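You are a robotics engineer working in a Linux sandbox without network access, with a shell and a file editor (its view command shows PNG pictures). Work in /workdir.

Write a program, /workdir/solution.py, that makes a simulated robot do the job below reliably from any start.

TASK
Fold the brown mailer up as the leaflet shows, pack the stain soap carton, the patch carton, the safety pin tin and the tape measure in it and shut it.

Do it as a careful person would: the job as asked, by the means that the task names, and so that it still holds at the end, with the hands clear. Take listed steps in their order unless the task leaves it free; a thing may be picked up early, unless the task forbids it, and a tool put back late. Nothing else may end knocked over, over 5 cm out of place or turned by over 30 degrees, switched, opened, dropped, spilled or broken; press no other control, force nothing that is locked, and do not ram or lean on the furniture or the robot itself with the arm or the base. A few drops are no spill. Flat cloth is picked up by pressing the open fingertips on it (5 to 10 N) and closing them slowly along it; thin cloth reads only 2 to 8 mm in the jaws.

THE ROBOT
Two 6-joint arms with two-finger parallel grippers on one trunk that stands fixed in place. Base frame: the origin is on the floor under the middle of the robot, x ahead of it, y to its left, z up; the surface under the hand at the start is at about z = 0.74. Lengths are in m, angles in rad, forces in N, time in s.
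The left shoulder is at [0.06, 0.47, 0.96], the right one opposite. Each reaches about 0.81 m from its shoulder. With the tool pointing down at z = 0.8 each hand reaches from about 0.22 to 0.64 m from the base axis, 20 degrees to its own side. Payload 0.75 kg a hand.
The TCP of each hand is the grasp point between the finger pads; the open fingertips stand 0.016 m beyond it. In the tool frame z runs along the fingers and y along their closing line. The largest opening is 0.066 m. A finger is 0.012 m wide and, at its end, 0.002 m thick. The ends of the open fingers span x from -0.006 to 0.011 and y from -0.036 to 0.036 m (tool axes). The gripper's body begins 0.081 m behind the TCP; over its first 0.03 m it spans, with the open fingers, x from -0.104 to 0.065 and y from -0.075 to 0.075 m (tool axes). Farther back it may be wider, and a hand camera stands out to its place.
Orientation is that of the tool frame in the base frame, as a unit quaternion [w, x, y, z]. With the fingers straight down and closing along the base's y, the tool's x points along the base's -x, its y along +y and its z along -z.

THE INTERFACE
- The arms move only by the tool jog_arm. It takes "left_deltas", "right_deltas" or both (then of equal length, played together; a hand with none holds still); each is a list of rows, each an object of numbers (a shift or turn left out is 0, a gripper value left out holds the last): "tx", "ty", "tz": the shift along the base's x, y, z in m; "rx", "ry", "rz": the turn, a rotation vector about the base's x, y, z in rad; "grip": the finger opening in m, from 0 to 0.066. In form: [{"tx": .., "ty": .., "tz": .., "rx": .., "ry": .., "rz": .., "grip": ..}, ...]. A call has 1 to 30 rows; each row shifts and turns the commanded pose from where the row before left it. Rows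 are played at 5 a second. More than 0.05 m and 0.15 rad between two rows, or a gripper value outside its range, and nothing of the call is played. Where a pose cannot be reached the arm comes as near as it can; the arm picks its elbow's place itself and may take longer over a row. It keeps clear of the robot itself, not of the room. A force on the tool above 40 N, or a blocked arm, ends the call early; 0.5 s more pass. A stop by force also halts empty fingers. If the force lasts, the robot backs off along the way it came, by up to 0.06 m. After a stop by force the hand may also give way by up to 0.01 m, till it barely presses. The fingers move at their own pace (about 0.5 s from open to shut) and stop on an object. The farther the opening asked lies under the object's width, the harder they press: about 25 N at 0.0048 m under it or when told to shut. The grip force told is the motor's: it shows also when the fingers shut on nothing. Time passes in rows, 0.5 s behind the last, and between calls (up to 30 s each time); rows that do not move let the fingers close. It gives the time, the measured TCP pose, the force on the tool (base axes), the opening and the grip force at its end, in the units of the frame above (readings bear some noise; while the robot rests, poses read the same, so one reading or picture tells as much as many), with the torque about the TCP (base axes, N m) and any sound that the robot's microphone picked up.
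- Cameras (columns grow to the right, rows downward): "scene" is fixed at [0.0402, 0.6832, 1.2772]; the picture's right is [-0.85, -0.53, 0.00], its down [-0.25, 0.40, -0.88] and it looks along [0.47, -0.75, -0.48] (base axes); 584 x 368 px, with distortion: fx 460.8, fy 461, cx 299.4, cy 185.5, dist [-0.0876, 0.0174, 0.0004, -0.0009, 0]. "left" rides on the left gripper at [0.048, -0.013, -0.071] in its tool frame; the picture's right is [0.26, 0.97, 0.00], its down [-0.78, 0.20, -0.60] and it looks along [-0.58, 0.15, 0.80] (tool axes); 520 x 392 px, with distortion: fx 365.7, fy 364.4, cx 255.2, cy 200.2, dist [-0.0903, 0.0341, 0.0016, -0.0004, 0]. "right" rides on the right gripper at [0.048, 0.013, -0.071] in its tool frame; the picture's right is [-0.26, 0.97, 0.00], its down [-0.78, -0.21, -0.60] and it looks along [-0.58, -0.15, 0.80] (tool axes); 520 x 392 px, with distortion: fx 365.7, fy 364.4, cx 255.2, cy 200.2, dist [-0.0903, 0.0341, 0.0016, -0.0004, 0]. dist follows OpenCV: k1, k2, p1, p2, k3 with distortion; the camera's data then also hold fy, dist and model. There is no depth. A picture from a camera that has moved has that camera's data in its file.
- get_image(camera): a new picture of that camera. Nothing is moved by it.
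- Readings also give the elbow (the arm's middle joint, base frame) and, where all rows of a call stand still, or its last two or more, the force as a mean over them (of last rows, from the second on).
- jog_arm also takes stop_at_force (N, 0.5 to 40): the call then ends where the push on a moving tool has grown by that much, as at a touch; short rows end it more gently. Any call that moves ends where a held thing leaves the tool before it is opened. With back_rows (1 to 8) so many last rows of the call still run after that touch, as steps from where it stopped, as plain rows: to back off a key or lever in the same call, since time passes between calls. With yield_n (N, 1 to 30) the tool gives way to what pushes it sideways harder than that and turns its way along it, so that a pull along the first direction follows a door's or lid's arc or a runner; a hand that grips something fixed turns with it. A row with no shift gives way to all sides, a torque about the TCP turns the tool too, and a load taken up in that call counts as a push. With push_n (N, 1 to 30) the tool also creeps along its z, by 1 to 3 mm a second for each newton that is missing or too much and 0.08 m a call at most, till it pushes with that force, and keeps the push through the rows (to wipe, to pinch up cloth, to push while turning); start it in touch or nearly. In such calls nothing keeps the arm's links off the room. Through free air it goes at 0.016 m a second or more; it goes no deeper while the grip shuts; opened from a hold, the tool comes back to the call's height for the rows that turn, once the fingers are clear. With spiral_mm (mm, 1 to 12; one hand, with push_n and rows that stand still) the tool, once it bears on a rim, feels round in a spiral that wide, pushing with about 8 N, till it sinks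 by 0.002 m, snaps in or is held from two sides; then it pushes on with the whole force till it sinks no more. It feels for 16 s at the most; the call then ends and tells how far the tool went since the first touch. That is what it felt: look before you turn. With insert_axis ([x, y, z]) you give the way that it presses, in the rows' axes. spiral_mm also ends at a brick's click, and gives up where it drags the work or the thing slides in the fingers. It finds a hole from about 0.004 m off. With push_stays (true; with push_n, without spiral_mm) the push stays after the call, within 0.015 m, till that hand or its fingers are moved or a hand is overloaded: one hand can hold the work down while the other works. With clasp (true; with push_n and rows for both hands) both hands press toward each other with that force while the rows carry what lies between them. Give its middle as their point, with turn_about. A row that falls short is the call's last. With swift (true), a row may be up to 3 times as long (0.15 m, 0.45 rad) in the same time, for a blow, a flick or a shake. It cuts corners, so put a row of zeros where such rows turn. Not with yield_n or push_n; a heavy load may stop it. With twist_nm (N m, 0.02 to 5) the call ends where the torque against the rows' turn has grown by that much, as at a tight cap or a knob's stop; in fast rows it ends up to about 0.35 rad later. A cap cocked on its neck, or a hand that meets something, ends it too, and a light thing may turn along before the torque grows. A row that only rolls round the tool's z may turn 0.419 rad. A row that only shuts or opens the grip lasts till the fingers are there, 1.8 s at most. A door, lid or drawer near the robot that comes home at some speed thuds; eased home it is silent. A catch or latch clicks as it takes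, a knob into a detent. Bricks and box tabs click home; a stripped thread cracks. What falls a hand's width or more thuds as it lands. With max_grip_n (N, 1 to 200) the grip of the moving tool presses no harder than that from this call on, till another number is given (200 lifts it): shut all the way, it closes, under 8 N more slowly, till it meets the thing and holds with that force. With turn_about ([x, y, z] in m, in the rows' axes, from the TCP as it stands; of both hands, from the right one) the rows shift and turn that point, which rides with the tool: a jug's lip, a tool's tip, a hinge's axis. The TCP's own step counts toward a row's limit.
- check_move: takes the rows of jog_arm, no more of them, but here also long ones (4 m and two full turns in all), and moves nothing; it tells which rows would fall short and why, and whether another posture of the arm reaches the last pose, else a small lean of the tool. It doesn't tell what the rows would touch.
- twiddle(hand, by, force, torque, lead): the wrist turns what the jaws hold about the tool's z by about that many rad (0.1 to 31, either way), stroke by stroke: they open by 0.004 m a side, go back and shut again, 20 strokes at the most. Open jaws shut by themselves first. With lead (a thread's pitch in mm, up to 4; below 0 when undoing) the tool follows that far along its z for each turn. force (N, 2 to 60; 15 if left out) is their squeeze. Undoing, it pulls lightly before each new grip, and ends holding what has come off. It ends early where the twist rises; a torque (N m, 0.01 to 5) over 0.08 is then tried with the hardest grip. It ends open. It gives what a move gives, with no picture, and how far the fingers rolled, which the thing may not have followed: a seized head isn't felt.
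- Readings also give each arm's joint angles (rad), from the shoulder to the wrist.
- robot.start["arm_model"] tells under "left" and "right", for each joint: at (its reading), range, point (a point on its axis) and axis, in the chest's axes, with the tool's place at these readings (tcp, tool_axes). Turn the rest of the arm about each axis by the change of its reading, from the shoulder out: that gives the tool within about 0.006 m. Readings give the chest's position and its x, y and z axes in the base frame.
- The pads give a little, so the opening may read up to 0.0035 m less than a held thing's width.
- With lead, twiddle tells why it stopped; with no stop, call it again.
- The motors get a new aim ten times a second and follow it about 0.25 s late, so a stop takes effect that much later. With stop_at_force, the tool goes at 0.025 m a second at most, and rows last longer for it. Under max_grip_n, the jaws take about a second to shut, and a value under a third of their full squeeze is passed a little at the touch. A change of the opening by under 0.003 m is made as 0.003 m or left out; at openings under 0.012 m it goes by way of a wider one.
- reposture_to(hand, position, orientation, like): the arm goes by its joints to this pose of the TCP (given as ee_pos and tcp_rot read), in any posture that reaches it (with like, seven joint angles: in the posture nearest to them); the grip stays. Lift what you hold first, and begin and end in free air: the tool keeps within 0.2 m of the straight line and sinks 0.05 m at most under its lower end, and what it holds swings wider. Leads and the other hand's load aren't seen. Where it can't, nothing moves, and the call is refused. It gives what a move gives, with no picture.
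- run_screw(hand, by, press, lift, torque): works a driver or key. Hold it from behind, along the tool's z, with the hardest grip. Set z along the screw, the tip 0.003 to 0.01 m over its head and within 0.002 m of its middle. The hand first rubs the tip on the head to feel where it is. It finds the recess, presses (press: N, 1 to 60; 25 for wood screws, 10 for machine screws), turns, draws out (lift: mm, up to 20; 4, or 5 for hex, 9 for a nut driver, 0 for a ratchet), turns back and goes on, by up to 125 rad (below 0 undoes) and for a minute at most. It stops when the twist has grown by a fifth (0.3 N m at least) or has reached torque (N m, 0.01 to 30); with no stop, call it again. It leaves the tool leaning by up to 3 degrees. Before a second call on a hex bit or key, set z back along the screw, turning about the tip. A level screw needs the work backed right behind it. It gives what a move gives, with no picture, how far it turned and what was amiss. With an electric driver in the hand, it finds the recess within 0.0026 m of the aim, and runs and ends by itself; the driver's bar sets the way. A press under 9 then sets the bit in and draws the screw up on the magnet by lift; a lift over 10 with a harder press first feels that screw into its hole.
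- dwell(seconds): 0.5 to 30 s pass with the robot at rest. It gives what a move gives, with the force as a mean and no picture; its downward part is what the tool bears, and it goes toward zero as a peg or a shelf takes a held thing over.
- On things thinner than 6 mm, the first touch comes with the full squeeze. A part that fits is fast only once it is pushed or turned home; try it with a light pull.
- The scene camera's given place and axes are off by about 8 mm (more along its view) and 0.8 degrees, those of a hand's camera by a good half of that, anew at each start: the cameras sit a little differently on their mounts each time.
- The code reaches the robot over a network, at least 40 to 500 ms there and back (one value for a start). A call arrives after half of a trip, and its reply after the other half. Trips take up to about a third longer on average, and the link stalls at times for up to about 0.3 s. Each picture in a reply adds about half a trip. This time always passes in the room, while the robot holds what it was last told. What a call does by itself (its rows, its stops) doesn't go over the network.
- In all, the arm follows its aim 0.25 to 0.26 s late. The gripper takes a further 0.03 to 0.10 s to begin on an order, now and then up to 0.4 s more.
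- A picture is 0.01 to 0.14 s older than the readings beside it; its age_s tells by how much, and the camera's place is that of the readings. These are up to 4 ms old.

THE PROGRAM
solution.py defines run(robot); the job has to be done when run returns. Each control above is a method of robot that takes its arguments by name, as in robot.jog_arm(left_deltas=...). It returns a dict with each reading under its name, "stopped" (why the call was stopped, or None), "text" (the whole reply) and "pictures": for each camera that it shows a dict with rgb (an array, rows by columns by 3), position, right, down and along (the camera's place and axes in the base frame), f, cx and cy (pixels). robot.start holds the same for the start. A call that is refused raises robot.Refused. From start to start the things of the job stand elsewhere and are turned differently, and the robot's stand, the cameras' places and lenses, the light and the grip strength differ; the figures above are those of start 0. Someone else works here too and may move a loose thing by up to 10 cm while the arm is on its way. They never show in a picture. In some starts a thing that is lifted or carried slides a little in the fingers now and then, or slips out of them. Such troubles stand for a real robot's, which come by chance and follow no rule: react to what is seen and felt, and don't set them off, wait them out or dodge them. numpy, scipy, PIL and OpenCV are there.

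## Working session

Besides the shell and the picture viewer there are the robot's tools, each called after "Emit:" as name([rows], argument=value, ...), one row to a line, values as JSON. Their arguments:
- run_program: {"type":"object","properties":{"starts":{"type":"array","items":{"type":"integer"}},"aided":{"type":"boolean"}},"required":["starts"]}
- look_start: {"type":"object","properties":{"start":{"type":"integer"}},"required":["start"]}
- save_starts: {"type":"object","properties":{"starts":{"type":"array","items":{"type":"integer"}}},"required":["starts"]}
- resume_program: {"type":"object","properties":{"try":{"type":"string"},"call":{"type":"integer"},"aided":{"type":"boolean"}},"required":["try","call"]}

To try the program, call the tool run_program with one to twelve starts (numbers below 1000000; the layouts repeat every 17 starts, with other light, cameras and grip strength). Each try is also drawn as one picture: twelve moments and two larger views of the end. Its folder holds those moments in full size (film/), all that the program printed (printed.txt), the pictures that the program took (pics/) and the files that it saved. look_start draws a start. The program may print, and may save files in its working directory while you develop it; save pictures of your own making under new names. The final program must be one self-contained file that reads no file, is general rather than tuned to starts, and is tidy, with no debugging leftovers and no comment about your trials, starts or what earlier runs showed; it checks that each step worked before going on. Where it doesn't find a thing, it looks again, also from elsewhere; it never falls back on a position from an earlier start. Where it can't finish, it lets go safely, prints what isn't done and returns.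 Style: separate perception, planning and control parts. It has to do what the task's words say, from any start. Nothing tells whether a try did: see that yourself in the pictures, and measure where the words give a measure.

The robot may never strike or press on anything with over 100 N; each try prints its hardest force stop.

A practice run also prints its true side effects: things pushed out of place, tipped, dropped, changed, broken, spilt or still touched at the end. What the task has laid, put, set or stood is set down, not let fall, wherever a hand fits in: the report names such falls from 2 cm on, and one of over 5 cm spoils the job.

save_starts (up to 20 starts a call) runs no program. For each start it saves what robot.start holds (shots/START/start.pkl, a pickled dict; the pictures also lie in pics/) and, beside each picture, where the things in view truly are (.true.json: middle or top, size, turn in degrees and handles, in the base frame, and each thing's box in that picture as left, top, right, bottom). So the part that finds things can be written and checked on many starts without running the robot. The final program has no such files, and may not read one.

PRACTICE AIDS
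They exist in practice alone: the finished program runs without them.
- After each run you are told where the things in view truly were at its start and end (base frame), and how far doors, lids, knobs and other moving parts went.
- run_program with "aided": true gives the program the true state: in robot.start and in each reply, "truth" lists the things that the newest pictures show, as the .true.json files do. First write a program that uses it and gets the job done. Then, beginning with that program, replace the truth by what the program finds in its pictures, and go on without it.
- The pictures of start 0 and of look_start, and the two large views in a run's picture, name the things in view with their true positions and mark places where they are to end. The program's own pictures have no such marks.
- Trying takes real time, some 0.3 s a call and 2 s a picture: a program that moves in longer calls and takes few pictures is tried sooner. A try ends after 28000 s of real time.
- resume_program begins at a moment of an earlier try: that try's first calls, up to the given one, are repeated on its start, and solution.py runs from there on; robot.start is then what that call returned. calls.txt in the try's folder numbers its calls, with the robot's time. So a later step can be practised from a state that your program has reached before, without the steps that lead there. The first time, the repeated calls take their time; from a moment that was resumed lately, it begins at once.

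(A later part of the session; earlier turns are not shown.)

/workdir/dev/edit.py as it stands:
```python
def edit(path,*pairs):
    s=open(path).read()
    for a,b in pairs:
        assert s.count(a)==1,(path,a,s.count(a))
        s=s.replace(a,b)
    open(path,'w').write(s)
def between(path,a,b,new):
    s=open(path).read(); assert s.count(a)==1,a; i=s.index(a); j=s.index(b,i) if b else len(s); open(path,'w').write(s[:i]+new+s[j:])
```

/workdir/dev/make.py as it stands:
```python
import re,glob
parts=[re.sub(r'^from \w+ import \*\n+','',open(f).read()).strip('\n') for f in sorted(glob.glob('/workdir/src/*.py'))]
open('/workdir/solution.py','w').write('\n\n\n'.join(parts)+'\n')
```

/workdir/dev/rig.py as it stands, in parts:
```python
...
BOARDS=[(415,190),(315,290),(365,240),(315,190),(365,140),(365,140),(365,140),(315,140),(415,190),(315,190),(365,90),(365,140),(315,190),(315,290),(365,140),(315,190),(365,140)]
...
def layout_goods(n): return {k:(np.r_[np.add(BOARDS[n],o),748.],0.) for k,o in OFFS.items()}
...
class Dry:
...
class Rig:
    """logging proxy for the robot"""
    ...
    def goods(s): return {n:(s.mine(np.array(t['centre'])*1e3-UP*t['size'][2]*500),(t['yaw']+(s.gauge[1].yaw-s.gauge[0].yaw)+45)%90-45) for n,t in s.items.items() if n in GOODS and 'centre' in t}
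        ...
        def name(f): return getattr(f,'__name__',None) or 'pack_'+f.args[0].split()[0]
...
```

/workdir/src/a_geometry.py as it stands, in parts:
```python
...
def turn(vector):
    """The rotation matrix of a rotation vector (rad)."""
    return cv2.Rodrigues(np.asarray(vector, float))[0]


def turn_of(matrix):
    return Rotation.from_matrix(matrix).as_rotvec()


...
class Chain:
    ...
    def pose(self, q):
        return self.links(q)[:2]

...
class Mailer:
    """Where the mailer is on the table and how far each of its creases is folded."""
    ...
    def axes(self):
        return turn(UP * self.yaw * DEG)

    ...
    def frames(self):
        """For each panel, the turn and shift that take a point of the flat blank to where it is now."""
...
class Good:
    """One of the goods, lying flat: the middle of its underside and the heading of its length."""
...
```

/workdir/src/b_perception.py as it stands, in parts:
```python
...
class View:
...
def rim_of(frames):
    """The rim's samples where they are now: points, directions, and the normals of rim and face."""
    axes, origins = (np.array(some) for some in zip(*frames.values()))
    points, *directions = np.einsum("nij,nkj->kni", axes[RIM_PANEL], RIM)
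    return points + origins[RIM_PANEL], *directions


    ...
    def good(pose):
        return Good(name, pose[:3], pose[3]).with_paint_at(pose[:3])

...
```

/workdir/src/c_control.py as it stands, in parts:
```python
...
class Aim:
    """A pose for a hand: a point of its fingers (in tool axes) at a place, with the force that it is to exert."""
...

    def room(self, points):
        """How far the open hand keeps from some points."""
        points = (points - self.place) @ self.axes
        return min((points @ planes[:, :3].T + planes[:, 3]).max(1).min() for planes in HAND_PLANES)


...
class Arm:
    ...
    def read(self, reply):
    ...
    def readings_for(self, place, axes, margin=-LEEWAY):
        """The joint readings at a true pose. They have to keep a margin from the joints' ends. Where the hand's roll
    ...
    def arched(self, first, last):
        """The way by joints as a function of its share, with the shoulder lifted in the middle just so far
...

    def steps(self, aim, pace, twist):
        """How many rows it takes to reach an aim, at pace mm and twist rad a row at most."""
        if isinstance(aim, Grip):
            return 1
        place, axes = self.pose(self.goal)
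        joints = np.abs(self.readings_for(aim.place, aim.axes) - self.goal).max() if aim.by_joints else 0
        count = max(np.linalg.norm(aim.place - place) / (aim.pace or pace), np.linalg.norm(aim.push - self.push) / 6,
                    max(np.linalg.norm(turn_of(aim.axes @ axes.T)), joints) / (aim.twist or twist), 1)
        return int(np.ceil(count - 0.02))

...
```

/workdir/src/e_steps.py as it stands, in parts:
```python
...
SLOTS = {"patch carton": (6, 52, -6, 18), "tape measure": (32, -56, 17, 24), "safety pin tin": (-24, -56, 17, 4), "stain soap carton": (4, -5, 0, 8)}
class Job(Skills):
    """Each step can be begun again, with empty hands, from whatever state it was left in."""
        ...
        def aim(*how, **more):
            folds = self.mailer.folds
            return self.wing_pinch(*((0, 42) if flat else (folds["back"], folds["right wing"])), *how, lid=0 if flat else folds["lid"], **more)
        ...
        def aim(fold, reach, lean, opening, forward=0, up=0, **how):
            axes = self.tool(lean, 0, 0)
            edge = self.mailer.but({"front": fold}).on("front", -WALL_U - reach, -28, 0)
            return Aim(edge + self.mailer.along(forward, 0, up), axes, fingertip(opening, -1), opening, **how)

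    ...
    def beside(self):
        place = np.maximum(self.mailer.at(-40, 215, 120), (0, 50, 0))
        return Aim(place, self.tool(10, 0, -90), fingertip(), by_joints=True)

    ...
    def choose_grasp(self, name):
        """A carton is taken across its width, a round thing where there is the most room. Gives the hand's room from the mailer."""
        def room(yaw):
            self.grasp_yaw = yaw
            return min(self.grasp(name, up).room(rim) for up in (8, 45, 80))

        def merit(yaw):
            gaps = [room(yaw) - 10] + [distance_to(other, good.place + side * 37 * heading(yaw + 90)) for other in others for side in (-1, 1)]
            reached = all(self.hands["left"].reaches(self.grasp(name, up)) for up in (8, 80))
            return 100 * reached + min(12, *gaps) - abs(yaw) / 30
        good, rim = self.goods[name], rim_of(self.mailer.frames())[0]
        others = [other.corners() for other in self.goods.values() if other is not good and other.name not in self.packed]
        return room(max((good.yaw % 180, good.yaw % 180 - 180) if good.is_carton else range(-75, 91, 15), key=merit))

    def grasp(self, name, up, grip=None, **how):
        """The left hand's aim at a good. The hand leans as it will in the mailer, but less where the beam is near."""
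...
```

```bash
cd /workdir && cut -c1-150 runs/083_start55/trace.txt | head -32
```

```text
300 stand_aside L 34,245,219 e1,0,-0 F0,-0,-2 o66 | R -84,-228,221 e1,2,1 F-2,-1,-1 o66  
303   look @331,-72,14.4 F=89 B=91 L=13 lfe=82 lbe=85 lo=89 lt=80 li=99 lw=5 rfe=82 rbe=84 ro=90 rt=82 ri=99 rw=7 [888 0.93] dlbe=-5 dlt=-15 dli=14 dr
304 hold_rim L -28,152,150 F0,0,2 o66  
305 hold_rim L -24,104,59 e-2,6,-8 F-0,0,19 o66  
306 open_lid L -24,104,60 e-2,6,-8 F-1,1,18 o66 | R 35,-124,150 e0,1,-1 F-3,-1,-2 o2  
307 open_lid L -24,105,59 e-2,6,-8 F0,2,19 o66 | R 110,-122,146 e-1,2,-1 F-9,-1,-1 o2  
308 open_lid L -28,118,38 e-5,19,-29 F-1,-0,2 o66 | R -89,-256,225 e3,-1,2 F3,1,1 o66  
309 open_lid L -21,180,176 e2,-1,-2 F1,-3,-1 o66  
312   look @340,-72,12.1 B=90 L=-5 lfe=83 [658 0.92] dlbe=-4 dlt=-14 dli=14 drt=-4 dri=4 drw=3
313 take L -63,195,156 F-1,4,0 o66  
314 take L -41,216,120 e-1,1,-0 F-0,3,0 o66  
315 take L 14,184,96 F-2,3,2 o66  
316 take L 106,167,87 e0,1,-1 F-2,2,1 o66  
317   goods tap:409,113,748
318 take L 106,168,38 e-0,2,-0 F0,-1,2 o66  
319   goods tap:408,113,752 d-1,-0,4
320 take L 107,166,16 e1,-1,-0 F-2,2,2 o49 g8  
321 take L 14,185,95 F1,-3,-2 o49 g9  
322 take L -40,215,119 F1,-3,-1 o49 g9  
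323 take L -41,216,119 e-1,1,-1 F1,-4,-2 o49 g9  
324 take_wall R -22,-100,95 e0,-0,0 F-2,-3,0 o24  
327   look @350,-62,3.2 rfe=85 rbe=84 ro=87 [386 0.97] dlbe=-4 dlt=-14 dli=14 dro=-3 drt=-3 dri=4
328 take_wall R -22,-101,94 e0,-1,-1 F-2,-4,0 o24  
331   look @351,-61,2.8 ro=88 [382 0.98] dlt=-14 dli=14 drt=-3 dri=4
332 take_wall R -22,-100,15 e-0,0,1 F1,0,1 o24  
333 take_wall R -22,-100,14 e0,0,1 F-2,-2,4 o8  
334 slide_to R -19,-101,14 e3,-1,2 F-0,-3,5 o8  
337   look @348,-58,0.3  [348 0.95] dlfe=-5 dlt=-14 dli=14 drfe=-5 dri=3
338 let_go_of_w R -22,-102,101 e-0,-2,1 F-1,1,-2 o24  
339 bring_box R -28,-269,224 e0,1,1 F3,3,2 o66  
340 put L 28,-45,112 e-4,-2,-0 F-3,7,0 o49 g9  
343   look @350,-58,0.5 F=89 [571 0.91] dlfe=-5 dlt=-15 dli=14 drfe=-6 drbe=-7 dri=4
```

```bash
cd /workdir && cat > /tmp/room.py <<'E'
import sys; sys.path[:0]=['/workdir/src','/workdir/dev']
from rig import *
from e_steps import *
F={'front':89,'back':89,'lid':3}
for s in HANDS: F|={s+' outer':89.6,s+' top':81,s+' inner':99,s+' front ear':89,s+' back ear':89}
rng=np.random.default_rng(0)
for n in (0,3,4,7,10):
    j=Job(Rig(Dry(n))); arm=j.hands['left']; res=[]
    for t in range(48):
        j.goods={k:Good(k,*v) for k,v in layout_goods(n).items()}; j.board_edge=min(g.place[1] for g in j.goods.values())-43
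        i=t%4; name=list(SLOTS)[i]; j.packed={k:0 for k in list(SLOTS)[:i]}
        j.mailer=Mailer(375,min(-145,j.board_edge-130),0,F) if i==0 else Mailer(346,min(-45,j.board_edge-112),0,F)
        g=j.goods[name]
        while t>3:
            p=np.array(BOARDS[n])+rng.uniform(-1,1,2)*(85,60)
            if np.linalg.norm(p-g.place[:2])<100 and all(np.linalg.norm(p-o.place[:2])>62 for k,o in j.goods.items() if k!=name and k not in j.packed): g.place[:2]=p; g.yaw=rng.uniform(-30,30); break
        r=j.choose_grasp(name); moved=r<10
        if moved: j.mailer=Mailer(346,min(j.mailer.origin[1]-30,g.place[1]-255),0,F); r=j.choose_grasp(name)
        P=rim_of(j.mailer.frames())[0]; a,b=j.beside(),j.grasp(name,80)
        try:
            arm.goal=qa=arm.readings_for(a.place,a.axes); qb=arm.readings_for(b.place,b.axes); w=arm.arched(qa,qb)
            sw=min(Aim(*arm.pose(w(s))).room(P) for s in np.linspace(0,1,15))
        except Trouble as e: sw=-99
        res.append(moved)
        if sw<10 or r<10 or t<4: print(n,'nom' if t<4 else '',name[:3],(g.place[:2]-BOARDS[n]).round(),f'yaw{j.grasp_yaw:.0f} moved={moved} r={r:.0f} sw={sw:.0f}',end=' | ' if t<3 else '\n')
    print('moved',sum(res))
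E
python /tmp/room.py
```

```text
0 nom pat [ 60. -42.] yaw0 moved=False r=71 sw=35 | 0 nom tap [62. 42.] yaw0 moved=False r=55 sw=27 | 0 nom saf [-62. -42.] yaw0 moved=False r=24 sw=24 | 0 nom sta [-62.  42.] yaw0 moved=False r=55 sw=50
0  saf [ 12. -21.] yaw-60 moved=False r=24 sw=6
0  tap [ 50. -32.] yaw-60 moved=False r=25 sw=5
0  sta [ 7. -7.] yaw-154 moved=False r=32 sw=8
0  tap [ 70. -55.] yaw-75 moved=False r=21 sw=-9
0  saf [ 30. -22.] yaw-60 moved=False r=24 sw=1
moved 3
3 nom pat [ 60. -42.] yaw0 moved=False r=71 sw=51 | 3 nom tap [62. 42.] yaw0 moved=False r=55 sw=47 | 3 nom saf [-62. -42.] yaw0 moved=False r=31 sw=51 | 3 nom sta [-62.  42.] yaw0 moved=False r=97 sw=51
moved 0
4 nom pat [ 60. -42.] yaw0 moved=False r=23 sw=23 | 4 nom tap [62. 42.] yaw-15 moved=False r=24 sw=24 | 4 nom saf [-62. -42.] yaw-75 moved=False r=26 sw=26 | 4 nom sta [-62.  42.] yaw0 moved=False r=59 sw=51
4  pat [ 80. -51.] yaw-163 moved=False r=28 sw=10
4  saf [ -5. -21.] yaw-75 moved=False r=11 sw=10
moved 8
7 nom pat [ 60. -42.] yaw0 moved=False r=59 sw=50 | 7 nom tap [62. 42.] yaw0 moved=False r=38 sw=38 | 7 nom saf [-62. -42.] yaw-15 moved=False r=25 sw=31 | 7 nom sta [-62.  42.] yaw0 moved=False r=59 sw=51
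moved 1
10 nom pat [ 60. -42.] yaw0 moved=False r=12 sw=12 | 10 nom tap [62. 42.] yaw-15 moved=False r=24 sw=24 | 10 nom saf [-62. -42.] yaw90 moved=False r=21 sw=30 | 10 nom sta [-62.  42.] yaw0 moved=False r=59 sw=51
10  pat [ 73. -21.] yaw-159 moved=False r=18 sw=0
10  saf [ -7. -23.] yaw-75 moved=False r=13 sw=8
10  tap [ 83. -31.] yaw-75 moved=False r=11 sw=-10
moved 10
```

```bash
cd /workdir && cat > /tmp/e.py <<'E'
import sys; sys.path.insert(0,'/workdir/dev')
from edit import *
edit('src/c_control.py',
('''    def room(self, points):''','''    def toward(self, other, share):
        """The pose at a share of the way to another aim."""
        return Aim(self.place + share * (other.place - self.place), turn(share * turn_of(other.axes @ self.axes.T)) @ self.axes)

    def room(self, points):'''))
edit('src/e_steps.py',
('''            return min(self.grasp(name, up).room(rim) for up in (8, 45, 80))
''','''            way = [self.grasp(name, 80).toward(self.beside(), share) for share in np.arange(0, 1, 0.15)]
            return min(aim.room(rim) for aim in way + [self.grasp(name, 45), self.grasp(name, 8)])
'''),
("Gives the hand's room from the mailer.","Gives the room from the mailer on the way there."))
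E
python /tmp/e.py && time python /tmp/room.py
```

```text
0 nom pat [ 60. -42.] yaw0 moved=False r=37 sw=35 | 0 nom tap [62. 42.] yaw0 moved=False r=31 sw=27 | 0 nom saf [-62. -42.] yaw0 moved=False r=24 sw=24 | 0 nom sta [-62.  42.] yaw0 moved=False r=52 sw=50
0  saf [ 12. -21.] yaw-60 moved=False r=15 sw=6
0  tap [ 50. -32.] yaw-60 moved=False r=24 sw=5
0  sta [ 7. -7.] yaw-154 moved=False r=23 sw=8
0  tap [ 70. -55.] yaw-75 moved=False r=14 sw=-9
0  saf [ 30. -22.] yaw-60 moved=False r=20 sw=1
moved 3
3 nom pat [ 60. -42.] yaw0 moved=False r=54 sw=51 | 3 nom tap [62. 42.] yaw0 moved=False r=51 sw=47 | 3 nom saf [-62. -42.] yaw0 moved=False r=31 sw=51 | 3 nom sta [-62.  42.] yaw0 moved=False r=56 sw=51
moved 0
4 nom pat [ 60. -42.] yaw0 moved=False r=23 sw=23 | 4 nom tap [62. 42.] yaw-15 moved=False r=24 sw=24 | 4 nom saf [-62. -42.] yaw-75 moved=False r=26 sw=26 | 4 nom sta [-62.  42.] yaw0 moved=False r=51 sw=51
4  pat [ 80. -51.] yaw-163 moved=False r=28 sw=10
4  saf [ -5. -21.] yaw-75 moved=False r=11 sw=10
moved 8
7 nom pat [ 60. -42.] yaw0 moved=False r=51 sw=50 | 7 nom tap [62. 42.] yaw0 moved=False r=38 sw=38 | 7 nom saf [-62. -42.] yaw-15 moved=False r=25 sw=31 | 7 nom sta [-62.  42.] yaw0 moved=False r=56 sw=51
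moved 1
10 nom pat [ 60. -42.] yaw0 moved=False r=12 sw=12 | 10 nom tap [62. 42.] yaw-15 moved=False r=24 sw=24 | 10 nom saf [-62. -42.] yaw90 moved=False r=21 sw=30 | 10 nom sta [-62.  42.] yaw0 moved=False r=51 sw=51
10  pat [ 73. -21.] yaw-159 moved=False r=18 sw=0
10  saf [ -7. -23.] yaw-75 moved=False r=13 sw=8
10  tap [ 83. -31.] yaw-75 moved=False r=11 sw=-10
moved 10
real	0m25.617s
user	0m25.673s
sys	0m0.083s
```

```bash
cd /workdir && cat > /tmp/e.py <<'E'
import sys; sys.path.insert(0,'/workdir/dev')
from edit import *
between('src/c_control.py','    def toward(self, other, share):','    def room(self, points):','')
edit('src/c_control.py',
('''    def steps(self, aim, pace, twist):''','''    def passes(self, start, end):
        """Poses on the way by joints from one aim to another; none where there is no way."""
        try:
            way = self.arched(*(self.readings_for(aim.place, aim.axes) for aim in (start, end)))
        except Trouble:
            return []
        return [Aim(*self.pose(way(share))) for share in np.linspace(0, 1, 9)]

    def steps(self, aim, pace, twist):'''))
edit('src/e_steps.py',
('''            way = [self.grasp(name, 80).toward(self.beside(), share) for share in np.arange(0, 1, 0.15)]
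''','''            way = self.hands["left"].passes(self.beside(), self.grasp(name, 80))
'''))
E
python /tmp/e.py && time python /tmp/room.py
```

```text
0 nom pat [ 60. -42.] yaw0 moved=False r=35 sw=35 | 0 nom tap [62. 42.] yaw0 moved=False r=27 sw=27 | 0 nom saf [-62. -42.] yaw0 moved=False r=24 sw=24 | 0 nom sta [-62.  42.] yaw0 moved=False r=51 sw=50
0  sta [ 7. -7.] yaw-154 moved=False r=15 sw=8
moved 7
3 nom pat [ 60. -42.] yaw0 moved=False r=51 sw=51 | 3 nom tap [62. 42.] yaw0 moved=False r=48 sw=47 | 3 nom saf [-62. -42.] yaw0 moved=False r=31 sw=51 | 3 nom sta [-62.  42.] yaw0 moved=False r=51 sw=51
moved 0
4 nom pat [ 60. -42.] yaw0 moved=False r=23 sw=23 | 4 nom tap [62. 42.] yaw-15 moved=False r=24 sw=24 | 4 nom saf [-62. -42.] yaw-75 moved=False r=26 sw=26 | 4 nom sta [-62.  42.] yaw0 moved=False r=51 sw=51
4  pat [ 80. -51.] yaw-163 moved=False r=14 sw=10
moved 9
7 nom pat [ 60. -42.] yaw0 moved=False r=50 sw=50 | 7 nom tap [62. 42.] yaw0 moved=False r=38 sw=38 | 7 nom saf [-62. -42.] yaw-15 moved=False r=25 sw=31 | 7 nom sta [-62.  42.] yaw0 moved=False r=51 sw=51
moved 3
10 nom pat [ 60. -42.] yaw0 moved=False r=12 sw=12 | 10 nom tap [62. 42.] yaw-15 moved=False r=24 sw=24 | 10 nom saf [-62. -42.] yaw90 moved=False r=21 sw=30 | 10 nom sta [-62.  42.] yaw0 moved=False r=51 sw=51
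moved 13
real	0m31.350s
user	0m31.452s
sys	0m0.064s
```

```bash
cd /workdir && cat > /tmp/e.py <<'E'
import sys; sys.path.insert(0,'/workdir/dev')
from edit import *
edit('src/e_steps.py',
('''            return 100 * reached + min(12, *gaps) - abs(yaw) / 30
''','''            return 100 * reached + min(12, *gaps) * (not good.is_carton) - abs(yaw) / 30
'''))
E
python /tmp/e.py && python dev/dry.py 10 | tail -2 && python dev/make.py && python -m pyflakes solution.py 2>&1 | head; python - <<'E'
import sys; sys.path.insert(0,'/workdir')
import solution, ast, re
src=open('/workdir/solution.py').read()
names=[n.name for n in ast.walk(ast.parse(src)) if isinstance(n,(ast.FunctionDef,ast.ClassDef))]
print([n for n in set(names) if len(re.findall(r'\b'+n+r'\b',src))<2])
print([n for n in set(re.findall(r'\b[A-Z_]{3,}\b',src)) if len(re.findall(r'\b'+n+r'\b',src))<2], len(src.split('\n')), max(map(len,src.split('\n'))))
E
cp solution.py dev/bundle_084.py
```

```text
The mailer is folded, packed and shut.
done
python3.13: No module named pyflakes
['__getitem__', 'run']
['INTER_LINEAR', 'INTER_AREA', 'CC_STAT_AREA', 'ZYZ', 'MORPH_CLOSE'] 1838 176
```

Emit:
run_program(starts=[110,111,112,113,114,115])

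```text
start 110: the program ran to its end; ended at 335 s after 209 calls; force stops 0; side effects: none; picture: runs/084_start110/film.png
truly, at the start (base frame, m): brown mailer middle [0.344, -0.15, 0.741], turned -108.0 degrees; stain soap carton middle [0.353, 0.232, 0.757], turned 0.0 degrees; brown mailer inside top [0.348, -0.152, 0.743], turned -108.0 degrees; patch carton middle [0.475, 0.148, 0.756], turned 0.0 degrees; safety pin tin middle [0.353, 0.148, 0.757], turned -90.0 degrees; tape measure middle [0.477, 0.232, 0.756], turned 0.0 degrees; brown mailer left outer wall middle [0.386, -0.022, 0.741], turned to 0.0 degrees (shut 90.0, open 0.0); brown mailer front wall middle [0.251, -0.12, 0.741], turned to 0.0 degrees (shut 90.0, open 0.0); brown mailer left front ear middle [0.293, 0.003, 0.741], turned to -0.0 degrees (shut 90.0, open 0.0); brown mailer left wall top middle [0.397, 0.011, 0.741], turned to 0.0 degrees (shut 90.0, open 0.0); brown mailer back wall middle [0.437, -0.181, 0.741], turned to -0.0 degrees (shut 90.0, open 0.0); brown mailer left back ear middle [0.476, -0.057, 0.741], turned to 0.0 degrees (shut 90.0, open 0.0); brown mailer left inner wall middle [0.408, 0.044, 0.741], turned to 0.0 degrees (shut 90.0, open 0.0); brown mailer right outer wall middle [0.302, -0.279, 0.741], turned to 0.0 degrees (shut 90.0, open 0.0); brown mailer right front ear middle [0.212, -0.244, 0.741], turned to -0.0 degrees (shut 90.0, open 0.0); goods board middle [0.415, 0.19, 0.744], turned -90.0 degrees
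truly, at the end (base frame, m): brown mailer middle [0.344, -0.15, 0.741], turned -108.0 degrees; stain soap carton middle [0.353, 0.232, 0.757], turned 0.0 degrees; brown mailer inside top [0.348, -0.152, 0.743], turned -108.0 degrees; patch carton middle [0.475, 0.148, 0.756], turned 0.0 degrees; safety pin tin middle [0.353, 0.148, 0.757], turned -90.0 degrees; tape measure middle [0.477, 0.232, 0.756], turned 0.0 degrees; goods board middle [0.415, 0.19, 0.744], turned -90.0 degrees; brown mailer right inner wall middle [0.28, -0.344, 0.741], turned to 0.0 degrees (shut 90.0, open 0.0); brown mailer left inner wall middle [0.408, 0.044, 0.741], turned to 0.0 degrees (shut 90.0, open 0.0); brown mailer right wall top middle [0.291, -0.312, 0.741], turned to 0.0 degrees (shut 90.0, open 0.0); brown mailer left front ear middle [0.293, 0.003, 0.741], turned to -0.0 degrees (shut 90.0, open 0.0); brown mailer left wall top middle [0.397, 0.011, 0.741], turned to 0.0 degrees (shut 90.0, open 0.0); brown mailer right back ear middle [0.396, -0.304, 0.741], turned to 0.0 degrees (shut 90.0, open 0.0); brown mailer right outer wall middle [0.302, -0.279, 0.741], turned to 0.0 degrees (shut 90.0, open 0.0); brown mailer left outer wall middle [0.386, -0.022, 0.741], turned to 0.0 degrees (shut 90.0, open 0.0); brown mailer right lid wing middle [0.494, -0.321, 0.741], turned to 0.0 degrees (shut 90.0, open 0.0)
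truly, parts that move: brown mailer left outer wall turns from 90 (shut) to 0 (open) degrees: 0 at the start, 0 to 0 on the way, 0 at the end; brown mailer front wall turns from 90 (shut) to 0 (open) degrees: 0 at the start, 0 to 0 on the way, 0 at the end; brown mailer left front ear turns from 90 (shut) to 0 (open) degrees: -0 at the start, -0 to -0 on the way, -0 at the end; brown mailer left wall top turns from 90 (shut) to 0 (open) degrees: 0 at the start, 0 to 0 on the way, 0 at the end; brown mailer back wall turns from 90 (shut) to 0 (open) degrees: -0 at the start, -0 to -0 on the way, -0 at the end; brown mailer left back ear turns from 90 (shut) to 0 (open) degrees: 0 at the start, 0 to 0 on the way, 0 at the end; brown mailer left inner wall turns from 90 (shut) to 0 (open) degrees: 0 at the start, 0 to 0 on the way, 0 at the end; brown mailer right outer wall turns from 90 (shut) to 0 (open) degrees: 0 at the start, 0 to 0 on the way, 0 at the end
Trying to find the flat mailer: the mailer did not stay where it was measured
Trying to find the flat mailer: the mailer did not stay where it was measured
Trying to find the flat mailer: the mailer did not stay where it was measured
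Trying to find the flat mailer: the mailer did not stay where it was measured
Not done: find the flat mailer, find the goods, raise the lid, crease the front wall, fold up the back wall, lift the side flaps, fold up the front wall, fold in the right ears, fold in the left ears, roll over the right wall, roll over the left wall, pack the patch carton, pack the tape measure, pack the safety pin tin, pack the stain soap carton, shut the mailer.

start 111: the program ran to its end; ended at 639 s after 385 calls; force stops 0; side effects: none; picture: runs/084_start111/film.png
truly, at the start (base frame, m): brown mailer middle [0.248, -0.172, 0.741], turned -87.0 degrees; stain soap carton middle [0.253, 0.232, 0.757], turned 0.0 degrees; brown mailer inside top [0.252, -0.172, 0.743], turned -87.0 degrees; patch carton middle [0.375, 0.148, 0.756], turned 0.0 degrees; safety pin tin middle [0.253, 0.148, 0.757], turned -90.0 degrees; tape measure middle [0.377, 0.232, 0.756], turned 0.0 degrees; brown mailer back wall middle [0.346, -0.167, 0.741], turned to -0.0 degrees (shut 90.0, open 0.0); brown mailer left back ear middle [0.338, -0.037, 0.741], turned to 0.0 degrees (shut 90.0, open 0.0); brown mailer left outer wall middle [0.241, -0.037, 0.741], turned to 0.0 degrees (shut 90.0, open 0.0); brown mailer lid middle [0.442, -0.162, 0.741], turned to 0.0 degrees (shut 90.0, open 0.0); brown mailer left lid wing middle [0.438, -0.047, 0.741], turned to 0.0 degrees (shut 90.0, open 0.0); brown mailer left wall top middle [0.24, -0.002, 0.741], turned to 0.0 degrees (shut 90.0, open 0.0); brown mailer right back ear middle [0.351, -0.297, 0.741], turned to 0.0 degrees (shut 90.0, open 0.0); brown mailer left inner wall middle [0.238, 0.032, 0.741], turned to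 0.0 degrees (shut 90.0, open 0.0); brown mailer right lid wing middle [0.449, -0.278, 0.741], turned to 0.0 degrees (shut 90.0, open 0.0); brown mailer right outer wall middle [0.255, -0.307, 0.741], turned to 0.0 degrees (shut 90.0, open 0.0)
truly, at the end (base frame, m): brown mailer right wall top middle [0.349, -0.146, 0.805], turned to 80.9 degrees (shut 90.0, open 0.0); brown mailer left wall top middle [0.352, 0.055, 0.805], turned to 80.0 degrees (shut 90.0, open 0.0); goods board middle [0.315, 0.19, 0.744], turned -90.0 degrees; brown mailer right outer wall middle [0.349, -0.149, 0.773], turned to 89.6 degrees (shut 90.0, open 0.0); brown mailer right lid wing middle [0.349, -0.138, 0.779], turned to 89.0 degrees (shut 90.0, open 0.0); brown mailer right inner wall middle [0.349, -0.142, 0.775], turned to 98.3 degrees (shut 90.0, open 0.0); brown mailer left outer wall middle [0.352, 0.058, 0.773], turned to 89.6 degrees (shut 90.0, open 0.0); brown mailer left lid wing middle [0.352, 0.047, 0.779], turned to 89.0 degrees (shut 90.0, open 0.0); brown mailer left inner wall middle [0.352, 0.051, 0.775], turned to 99.3 degrees (shut 90.0, open 0.0); brown mailer lid middle [0.351, -0.045, 0.802], turned to 91.0 degrees (shut 90.0, open 0.0); brown mailer front wall middle [0.284, -0.044, 0.773], turned to 89.2 degrees (shut 90.0, open 0.0); brown mailer tuck flap middle [0.287, -0.044, 0.772], turned to 88.6 degrees (shut 90.0, open 0.0); brown mailer back wall middle [0.417, -0.046, 0.773], turned to 91.0 degrees (shut 90.0, open 0.0); mailer leaflet middle [0.743, -0.196, 0.873], turned -99.0 degrees
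truly, parts that move: brown mailer back wall turns from 90 (shut) to 0 (open) degrees: -0 at the start, -0 to 91.2 on the way, 91 at the end; brown mailer left back ear turns from 90 (shut) to 0 (open) degrees: 0 at the start, -12.9 to 151.8 on the way, 89.6 at the end; brown mailer left outer wall turns from 90 (shut) to 0 (open) degrees: 0 at the start, -0.1 to 90.4 on the way, 89.6 at the end; brown mailer lid turns from 90 (shut) to 0 (open) degrees: 0 at the start, -3.2 to 91 on the way, 91 at the end; brown mailer left lid wing turns from 90 (shut) to 0 (open) degrees: 0 at the start, -12.6 to 95.4 on the way, 89 at the end; brown mailer left wall top turns from 90 (shut) to 0 (open) degrees: 0 at the start, -3.3 to 98.3 on the way, 80 at the end; brown mailer right back ear turns from 90 (shut) to 0 (open) degrees: 0 at the start, -1.1 to 157.1 on the way, 89.6 at the end; brown mailer left inner wall turns from 90 (shut) to 0 (open) degrees: 0 at the start, 0 to 110.6 on the way, 99.3 at the end
The mailer is folded, packed and shut.

start 112: the program ran to its end; ended at 634 s after 406 calls; force stops 0; side effects: none; picture: runs/084_start112/film.png
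truly, at the start (base frame, m): brown mailer middle [0.287, -0.244, 0.741], turned -102.0 degrees; stain soap carton middle [0.303, 0.132, 0.757], turned 0.0 degrees; brown mailer inside top [0.291, -0.245, 0.743], turned -102.0 degrees; patch carton middle [0.425, 0.048, 0.756], turned 0.0 degrees; safety pin tin middle [0.303, 0.048, 0.757], turned -90.0 degrees; tape measure middle [0.427, 0.132, 0.756], turned 0.0 degrees; goods board middle [0.365, 0.09, 0.744], turned -90.0 degrees; brown mailer back wall middle [0.383, -0.264, 0.741], turned to -0.0 degrees (shut 90.0, open 0.0); brown mailer left back ear middle [0.409, -0.137, 0.741], turned to 0.0 degrees (shut 90.0, open 0.0); brown mailer left inner wall middle [0.33, -0.044, 0.741], turned to 0.0 degrees (shut 90.0, open 0.0); brown mailer left outer wall middle [0.316, -0.112, 0.741], turned to 0.0 degrees (shut 90.0, open 0.0); brown mailer left wall top middle [0.323, -0.078, 0.741], turned to 0.0 degrees (shut 90.0, open 0.0); brown mailer lid middle [0.477, -0.285, 0.741], turned to 0.0 degrees (shut 90.0, open 0.0); brown mailer left lid wing middle [0.503, -0.172, 0.741], turned to 0.0 degrees (shut 90.0, open 0.0); brown mailer front wall middle [0.192, -0.223, 0.741], turned to 0.0 degrees (shut 90.0, open 0.0); brown mailer left front ear middle [0.22, -0.096, 0.741], turned to -0.0 degrees (shut 90.0, open 0.0)
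truly, at the end (base frame, m): brown mailer right wall top middle [0.351, -0.205, 0.805], turned to 81.3 degrees (shut 90.0, open 0.0); brown mailer left wall top middle [0.345, -0.005, 0.805], turned to 79.9 degrees (shut 90.0, open 0.0); goods board middle [0.365, 0.09, 0.744], turned -90.0 degrees; brown mailer right outer wall middle [0.351, -0.209, 0.773], turned to 89.6 degrees (shut 90.0, open 0.0); brown mailer right lid wing middle [0.35, -0.197, 0.779], turned to 89.0 degrees (shut 90.0, open 0.0); brown mailer right inner wall middle [0.35, -0.201, 0.774], turned to 97.9 degrees (shut 90.0, open 0.0); brown mailer left outer wall middle [0.345, -0.002, 0.773], turned to 89.6 degrees (shut 90.0, open 0.0); brown mailer left lid wing middle [0.345, -0.013, 0.779], turned to 89.0 degrees (shut 90.0, open 0.0); brown mailer left inner wall middle [0.345, -0.009, 0.775], turned to 99.4 degrees (shut 90.0, open 0.0); brown mailer lid middle [0.348, -0.105, 0.802], turned to 91.0 degrees (shut 90.0, open 0.0); brown mailer front wall middle [0.281, -0.107, 0.773], turned to 89.2 degrees (shut 90.0, open 0.0); brown mailer tuck flap middle [0.284, -0.107, 0.772], turned to 88.6 degrees (shut 90.0, open 0.0); brown mailer back wall middle [0.414, -0.103, 0.773], turned to 91.0 degrees (shut 90.0, open 0.0)
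truly, parts that move: brown mailer back wall turns from 90 (shut) to 0 (open) degrees: -0 at the start, -0 to 91.2 on the way, 91 at the end; brown mailer left back ear turns from 90 (shut) to 0 (open) degrees: 0 at the start, -13.7 to 157.2 on the way, 89.6 at the end; brown mailer left inner wall turns from 90 (shut) to 0 (open) degrees: 0 at the start, -8.7 to 110 on the way, 99.4 at the end; brown mailer left outer wall turns from 90 (shut) to 0 (open) degrees: 0 at the start, -0.1 to 90.4 on the way, 89.6 at the end; brown mailer left wall top turns from 90 (shut) to 0 (open) degrees: 0 at the start, -7.7 to 98.1 on the way, 79.9 at the end; brown mailer lid turns from 90 (shut) to 0 (open) degrees: 0 at the start, -3.5 to 91 on the way, 91 at the end; brown mailer left lid wing turns from 90 (shut) to 0 (open) degrees: 0 at the start, -11.8 to 94.4 on the way, 89 at the end; brown mailer front wall turns from 90 (shut) to 0 (open) degrees: 0 at the start, 0 to 134.7 on the way, 89.2 at the end
The mailer is folded, packed and shut.

start 113: the program ran to its end; ended at 581 s after 383 calls; force stops 0; side effects: none; picture: runs/084_start113/film.png
truly, at the start (base frame, m): brown mailer middle [0.308, -0.191, 0.741], turned -102.0 degrees; stain soap carton middle [0.303, 0.182, 0.757], turned 0.0 degrees; brown mailer inside top [0.311, -0.192, 0.743], turned -102.0 degrees; patch carton middle [0.425, 0.098, 0.756], turned 0.0 degrees; safety pin tin middle [0.303, 0.098, 0.757], turned -90.0 degrees; tape measure middle [0.427, 0.182, 0.756], turned 0.0 degrees; brown mailer left outer wall middle [0.335, -0.059, 0.741], turned to 0.0 degrees (shut 90.0, open 0.0); goods board middle [0.365, 0.14, 0.744], turned -90.0 degrees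; brown mailer left wall top middle [0.343, -0.025, 0.741], turned to 0.0 degrees (shut 90.0, open 0.0); brown mailer left back ear middle [0.429, -0.084, 0.741], turned to 0.0 degrees (shut 90.0, open 0.0); brown mailer left front ear middle [0.24, -0.044, 0.741], turned to -0.0 degrees (shut 90.0, open 0.0); brown mailer back wall middle [0.404, -0.211, 0.741], turned to -0.0 degrees (shut 90.0, open 0.0); brown mailer left inner wall middle [0.35, 0.009, 0.741], turned to 0.0 degrees (shut 90.0, open 0.0); brown mailer front wall middle [0.212, -0.171, 0.741], turned to 0.0 degrees (shut 90.0, open 0.0); brown mailer left lid wing middle [0.523, -0.118, 0.741], turned to 0.0 degrees (shut 90.0, open 0.0); brown mailer lid middle [0.498, -0.231, 0.741], turned to 0.0 degrees (shut 90.0, open 0.0)
truly, at the end (base frame, m): brown mailer right wall top middle [0.348, -0.161, 0.805], turned to 82.4 degrees (shut 90.0, open 0.0); brown mailer left wall top middle [0.348, 0.039, 0.805], turned to 80.6 degrees (shut 90.0, open 0.0); goods board middle [0.365, 0.14, 0.744], turned -90.0 degrees; brown mailer right outer wall middle [0.348, -0.164, 0.773], turned to 89.6 degrees (shut 90.0, open 0.0); brown mailer left outer wall middle [0.348, 0.043, 0.773], turned to 89.6 degrees (shut 90.0, open 0.0); brown mailer right lid wing middle [0.347, -0.153, 0.779], turned to 89.0 degrees (shut 90.0, open 0.0); brown mailer left lid wing middle [0.348, 0.032, 0.779], turned to 89.0 degrees (shut 90.0, open 0.0); brown mailer right inner wall middle [0.348, -0.157, 0.774], turned to 96.9 degrees (shut 90.0, open 0.0); brown mailer left inner wall middle [0.348, 0.036, 0.775], turned to 98.7 degrees (shut 90.0, open 0.0); brown mailer lid middle [0.348, -0.061, 0.802], turned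 to 91.0 degrees (shut 90.0, open 0.0); brown mailer front wall middle [0.281, -0.06, 0.773], turned to 89.2 degrees (shut 90.0, open 0.0); brown mailer tuck flap middle [0.284, -0.061, 0.772], turned to 88.6 degrees (shut 90.0, open 0.0); brown mailer back wall middle [0.414, -0.061, 0.773], turned to 91.1 degrees (shut 90.0, open 0.0)
truly, parts that move: brown mailer left outer wall turns from 90 (shut) to 0 (open) degrees: 0 at the start, -0.1 to 90.4 on the way, 89.6 at the end; brown mailer left wall top turns from 90 (shut) to 0 (open) degrees: 0 at the start, -0.4 to 98.3 on the way, 80.6 at the end; brown mailer left back ear turns from 90 (shut) to 0 (open) degrees: 0 at the start, -10.1 to 158 on the way, 89.6 at the end; brown mailer left front ear turns from 90 (shut) to 0 (open) degrees: -0 at the start, -10.1 to 158 on the way, 89.6 at the end; brown mailer back wall turns from 90 (shut) to 0 (open) degrees: -0 at the start, -0 to 91.2 on the way, 91.1 at the end; brown mailer left inner wall turns from 90 (shut) to 0 (open) degrees: 0 at the start, 0 to 109.8 on the way, 98.7 at the end; brown mailer front wall turns from 90 (shut) to 0 (open) degrees: 0 at the start, 0 to 136 on the way, 89.2 at the end; brown mailer left lid wing turns from 90 (shut) to 0 (open) degrees: 0 at the start, -11.8 to 95.3 on the way, 89 at the end
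The mailer is folded, packed and shut.

start 114: the program ran to its end; ended at 605 s after 368 calls; force stops 0; side effects: none; picture: runs/084_start114/film.png
truly, at the start (base frame, m): brown mailer middle [0.24, -0.155, 0.741], turned -80.0 degrees; stain soap carton middle [0.253, 0.232, 0.757], turned 0.0 degrees; brown mailer inside top [0.243, -0.154, 0.743], turned -80.0 degrees; patch carton middle [0.375, 0.148, 0.756], turned 0.0 degrees; safety pin tin middle [0.253, 0.148, 0.757], turned -90.0 degrees; tape measure middle [0.377, 0.232, 0.756], turned 0.0 degrees; brown mailer left back ear middle [0.312, -0.011, 0.741], turned to 0.0 degrees (shut 90.0, open 0.0); brown mailer back wall middle [0.336, -0.138, 0.741], turned to -0.0 degrees (shut 90.0, open 0.0); brown mailer left lid wing middle [0.413, -0.007, 0.741], turned to 0.0 degrees (shut 90.0, open 0.0); brown mailer lid middle [0.431, -0.121, 0.741], turned to 0.0 degrees (shut 90.0, open 0.0); brown mailer left outer wall middle [0.216, -0.022, 0.741], turned to 0.0 degrees (shut 90.0, open 0.0); brown mailer left wall top middle [0.21, 0.012, 0.741], turned to 0.0 degrees (shut 90.0, open 0.0); brown mailer left inner wall middle [0.204, 0.046, 0.741], turned to 0.0 degrees (shut 90.0, open 0.0); brown mailer tuck flap middle [0.522, -0.105, 0.741], turned to -0.0 degrees (shut 90.0, open 0.0); goods board middle [0.315, 0.19, 0.744], turned -90.0 degrees; brown mailer right lid wing middle [0.453, -0.235, 0.741], turned to 0.0 degrees (shut 90.0, open 0.0)
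truly, at the end (base frame, m): brown mailer right wall top middle [0.354, -0.143, 0.805], turned to 80.9 degrees (shut 90.0, open 0.0); brown mailer left wall top middle [0.356, 0.057, 0.805], turned to 80.8 degrees (shut 90.0, open 0.0); goods board middle [0.315, 0.19, 0.744], turned -90.0 degrees; brown mailer right outer wall middle [0.354, -0.147, 0.773], turned to 89.6 degrees (shut 90.0, open 0.0); brown mailer right lid wing middle [0.354, -0.136, 0.779], turned to 89.0 degrees (shut 90.0, open 0.0); brown mailer right inner wall middle [0.354, -0.14, 0.775], turned to 98.4 degrees (shut 90.0, open 0.0); brown mailer left outer wall middle [0.356, 0.06, 0.773], turned to 89.6 degrees (shut 90.0, open 0.0); brown mailer left lid wing middle [0.356, 0.049, 0.779], turned to 89.0 degrees (shut 90.0, open 0.0); brown mailer left inner wall middle [0.356, 0.053, 0.775], turned to 98.4 degrees (shut 90.0, open 0.0); brown mailer lid middle [0.355, -0.043, 0.802], turned to 91.1 degrees (shut 90.0, open 0.0); brown mailer front wall middle [0.288, -0.042, 0.773], turned to 89.2 degrees (shut 90.0, open 0.0); brown mailer tuck flap middle [0.291, -0.042, 0.772], turned to 88.5 degrees (shut 90.0, open 0.0); brown mailer back wall middle [0.421, -0.044, 0.773], turned to 91.0 degrees (shut 90.0, open 0.0)
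truly, parts that move: brown mailer left back ear turns from 90 (shut) to 0 (open) degrees: 0 at the start, -12 to 162.8 on the way, 89.6 at the end; brown mailer back wall turns from 90 (shut) to 0 (open) degrees: -0 at the start, -0 to 91.2 on the way, 91 at the end; brown mailer left lid wing turns from 90 (shut) to 0 (open) degrees: 0 at the start, -7.2 to 95.8 on the way, 89 at the end; brown mailer lid turns from 90 (shut) to 0 (open) degrees: 0 at the start, -6.9 to 91.1 on the way, 91.1 at the end; brown mailer left outer wall turns from 90 (shut) to 0 (open) degrees: 0 at the start, -0.1 to 90.4 on the way, 89.6 at the end; brown mailer left wall top turns from 90 (shut) to 0 (open) degrees: 0 at the start, -1.6 to 98.3 on the way, 80.8 at the end; brown mailer left inner wall turns from 90 (shut) to 0 (open) degrees: 0 at the start, 0 to 110.4 on the way, 98.4 at the end; brown mailer tuck flap turns from 90 (shut) to 0 (open) degrees: -0 at the start, -2.4 to 103.4 on the way, 88.5 at the end
The mailer is folded, packed and shut.

start 115: the program ran to its end; ended at 638 s after 375 calls; force stops 0; side effects: none; picture: runs/084_start115/film.png
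truly, at the start (base frame, m): brown mailer middle [0.285, -0.07, 0.741], turned -90.0 degrees; stain soap carton middle [0.253, 0.332, 0.757], turned 0.0 degrees; brown mailer inside top [0.289, -0.07, 0.743], turned -90.0 degrees; patch carton middle [0.375, 0.248, 0.756], turned 0.0 degrees; safety pin tin middle [0.253, 0.248, 0.757], turned -90.0 degrees; tape measure middle [0.377, 0.332, 0.756], turned 0.0 degrees; brown mailer left outer wall middle [0.285, 0.065, 0.741], turned to 0.0 degrees (shut 90.0, open 0.0); brown mailer left wall top middle [0.285, 0.1, 0.741], turned to 0.0 degrees (shut 90.0, open 0.0); brown mailer left front ear middle [0.188, 0.06, 0.741], turned to -0.0 degrees (shut 90.0, open 0.0); brown mailer left back ear middle [0.382, 0.06, 0.741], turned to 0.0 degrees (shut 90.0, open 0.0); brown mailer left inner wall middle [0.285, 0.134, 0.741], turned to 0.0 degrees (shut 90.0, open 0.0); brown mailer front wall middle [0.187, -0.07, 0.741], turned to 0.0 degrees (shut 90.0, open 0.0); brown mailer back wall middle [0.383, -0.07, 0.741], turned to -0.0 degrees (shut 90.0, open 0.0); brown mailer left lid wing middle [0.481, 0.045, 0.741], turned to 0.0 degrees (shut 90.0, open 0.0); brown mailer lid middle [0.479, -0.07, 0.741], turned to 0.0 degrees (shut 90.0, open 0.0); brown mailer right outer wall middle [0.285, -0.205, 0.741], turned to 0.0 degrees (shut 90.0, open 0.0)
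truly, at the end (base frame, m): brown mailer right wall top middle [0.351, -0.144, 0.805], turned to 81.4 degrees (shut 90.0, open 0.0); brown mailer left wall top middle [0.355, 0.057, 0.805], turned to 80.8 degrees (shut 90.0, open 0.0); brown mailer right outer wall middle [0.351, -0.147, 0.773], turned to 89.6 degrees (shut 90.0, open 0.0); brown mailer right lid wing middle [0.351, -0.136, 0.779], turned to 89.0 degrees (shut 90.0, open 0.0); brown mailer right inner wall middle [0.351, -0.14, 0.774], turned to 97.9 degrees (shut 90.0, open 0.0); brown mailer left outer wall middle [0.356, 0.06, 0.773], turned to 89.6 degrees (shut 90.0, open 0.0); goods board middle [0.315, 0.29, 0.744], turned -90.0 degrees; brown mailer left lid wing middle [0.355, 0.049, 0.779], turned to 89.0 degrees (shut 90.0, open 0.0); brown mailer left inner wall middle [0.355, 0.053, 0.775], turned to 98.5 degrees (shut 90.0, open 0.0); brown mailer lid middle [0.354, -0.044, 0.802], turned to 91.0 degrees (shut 90.0, open 0.0); brown mailer front wall middle [0.286, -0.042, 0.773], turned to 89.2 degrees (shut 90.0, open 0.0); brown mailer tuck flap middle [0.29, -0.042, 0.772], turned to 88.6 degrees (shut 90.0, open 0.0); brown mailer back wall middle [0.419, -0.045, 0.773], turned to 91.1 degrees (shut 90.0, open 0.0)
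truly, parts that move: brown mailer left outer wall turns from 90 (shut) to 0 (open) degrees: 0 at the start, -0.1 to 90.4 on the way, 89.6 at the end; brown mailer left wall top turns from 90 (shut) to 0 (open) degrees: 0 at the start, -1.6 to 98.2 on the way, 80.8 at the end; brown mailer left front ear turns from 90 (shut) to 0 (open) degrees: -0 at the start, -7.1 to 158.2 on the way, 89.6 at the end; brown mailer left back ear turns from 90 (shut) to 0 (open) degrees: 0 at the start, -12.1 to 160.3 on the way, 89.6 at the end; brown mailer left inner wall turns from 90 (shut) to 0 (open) degrees: 0 at the start, 0 to 110.8 on the way, 98.5 at the end; brown mailer front wall turns from 90 (shut) to 0 (open) degrees: 0 at the start, 0 to 135.2 on the way, 89.2 at the end; brown mailer back wall turns from 90 (shut) to 0 (open) degrees: -0 at the start, -0.1 to 91.2 on the way, 91.1 at the end; brown mailer left lid wing turns from 90 (shut) to 0 (open) degrees: 0 at the start, -5.6 to 95.6 on the way, 89 at the end
The mailer is folded, packed and shut.
```

```bash
cd /workdir && ls runs/084_start110/pics | head -80 | tr '\n' ' ' | cut -c1-900; sed -n 1,3p runs/084_start110/calls.txt | cut -c1-200; cat dev/pics.py; python - <<'E'
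import cv2,glob,numpy as np
f=sorted(glob.glob('/workdir/runs/084_start110/pics/*.png'))[-3:]; print(f)
I=[cv2.imread(x) for x in f]; I=[cv2.copyMakeBorder(i,0,392-i.shape[0],0,0,0) for i in I]; cv2.imwrite('/tmp/m.png',np.hstack(I))
E
```

```text
000_left.json 000_left.png 000_right.json 000_right.png 000_scene.json 000_scene.png 001_scene.json 001_scene.png 002_left.json 002_left.png 003_right.json 003_right.png 005_left.json 005_left.png 006_right.json 006_right.png 009_left.json 009_left.png 010_right.json 010_right.png 012_left.json 012_left.png 013_right.json 013_right.png 016_left.json 016_left.png 017_right.json 017_right.png 020_left.json 020_left.png 021_right.json 021_right.png 023_left.json 023_left.png 024_right.json 024_right.png 027_left.json 027_left.png 028_right.json 028_right.png 031_left.json 031_left.png 032_right.json 032_right.png 034_left.json 034_left.png 035_right.json 035_right.png 038_left.json 038_left.png 039_right.json 039_right.png 041_left.json 041_left.png 042_right.json 042_right.png 047_scene.json 047_scene.png 048_scene.json 048_scene.png 049_left.json 049_left.png 050_right.json 050_right.png 
1 0.2 s get_image
2 0.6 s get_image
3 1.0 s get_image
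import sys; sys.path[:0]=['/workdir/src','/workdir/dev']
from rig import *
T=[]
for a in sys.argv[1:]:
    run,c=a.split(':'); L=load(run)
    for i in map(int,c.split(',')):
        im=cv2.resize(unpack_pic(L[i]['picture'])['rgb'],(440,310),interpolation=cv2.INTER_AREA); cv2.putText(im,f"{run} {i} {L[i]['camera']}",(4,14),0,0.45,(255,0,0),1); T.append(im)
cols=min(3,len(T)); T+=[T[0]*0]*(-len(T)%cols); cv2.imwrite('/tmp/m.png',np.vstack([np.hstack(T[i:i+cols]) for i in range(0,len(T),cols)])[...,::-1])
['/workdir/runs/084_start110/pics/227_scene.png', '/workdir/runs/084_start110/pics/228_left.png', '/workdir/runs/084_start110/pics/229_right.png']
```

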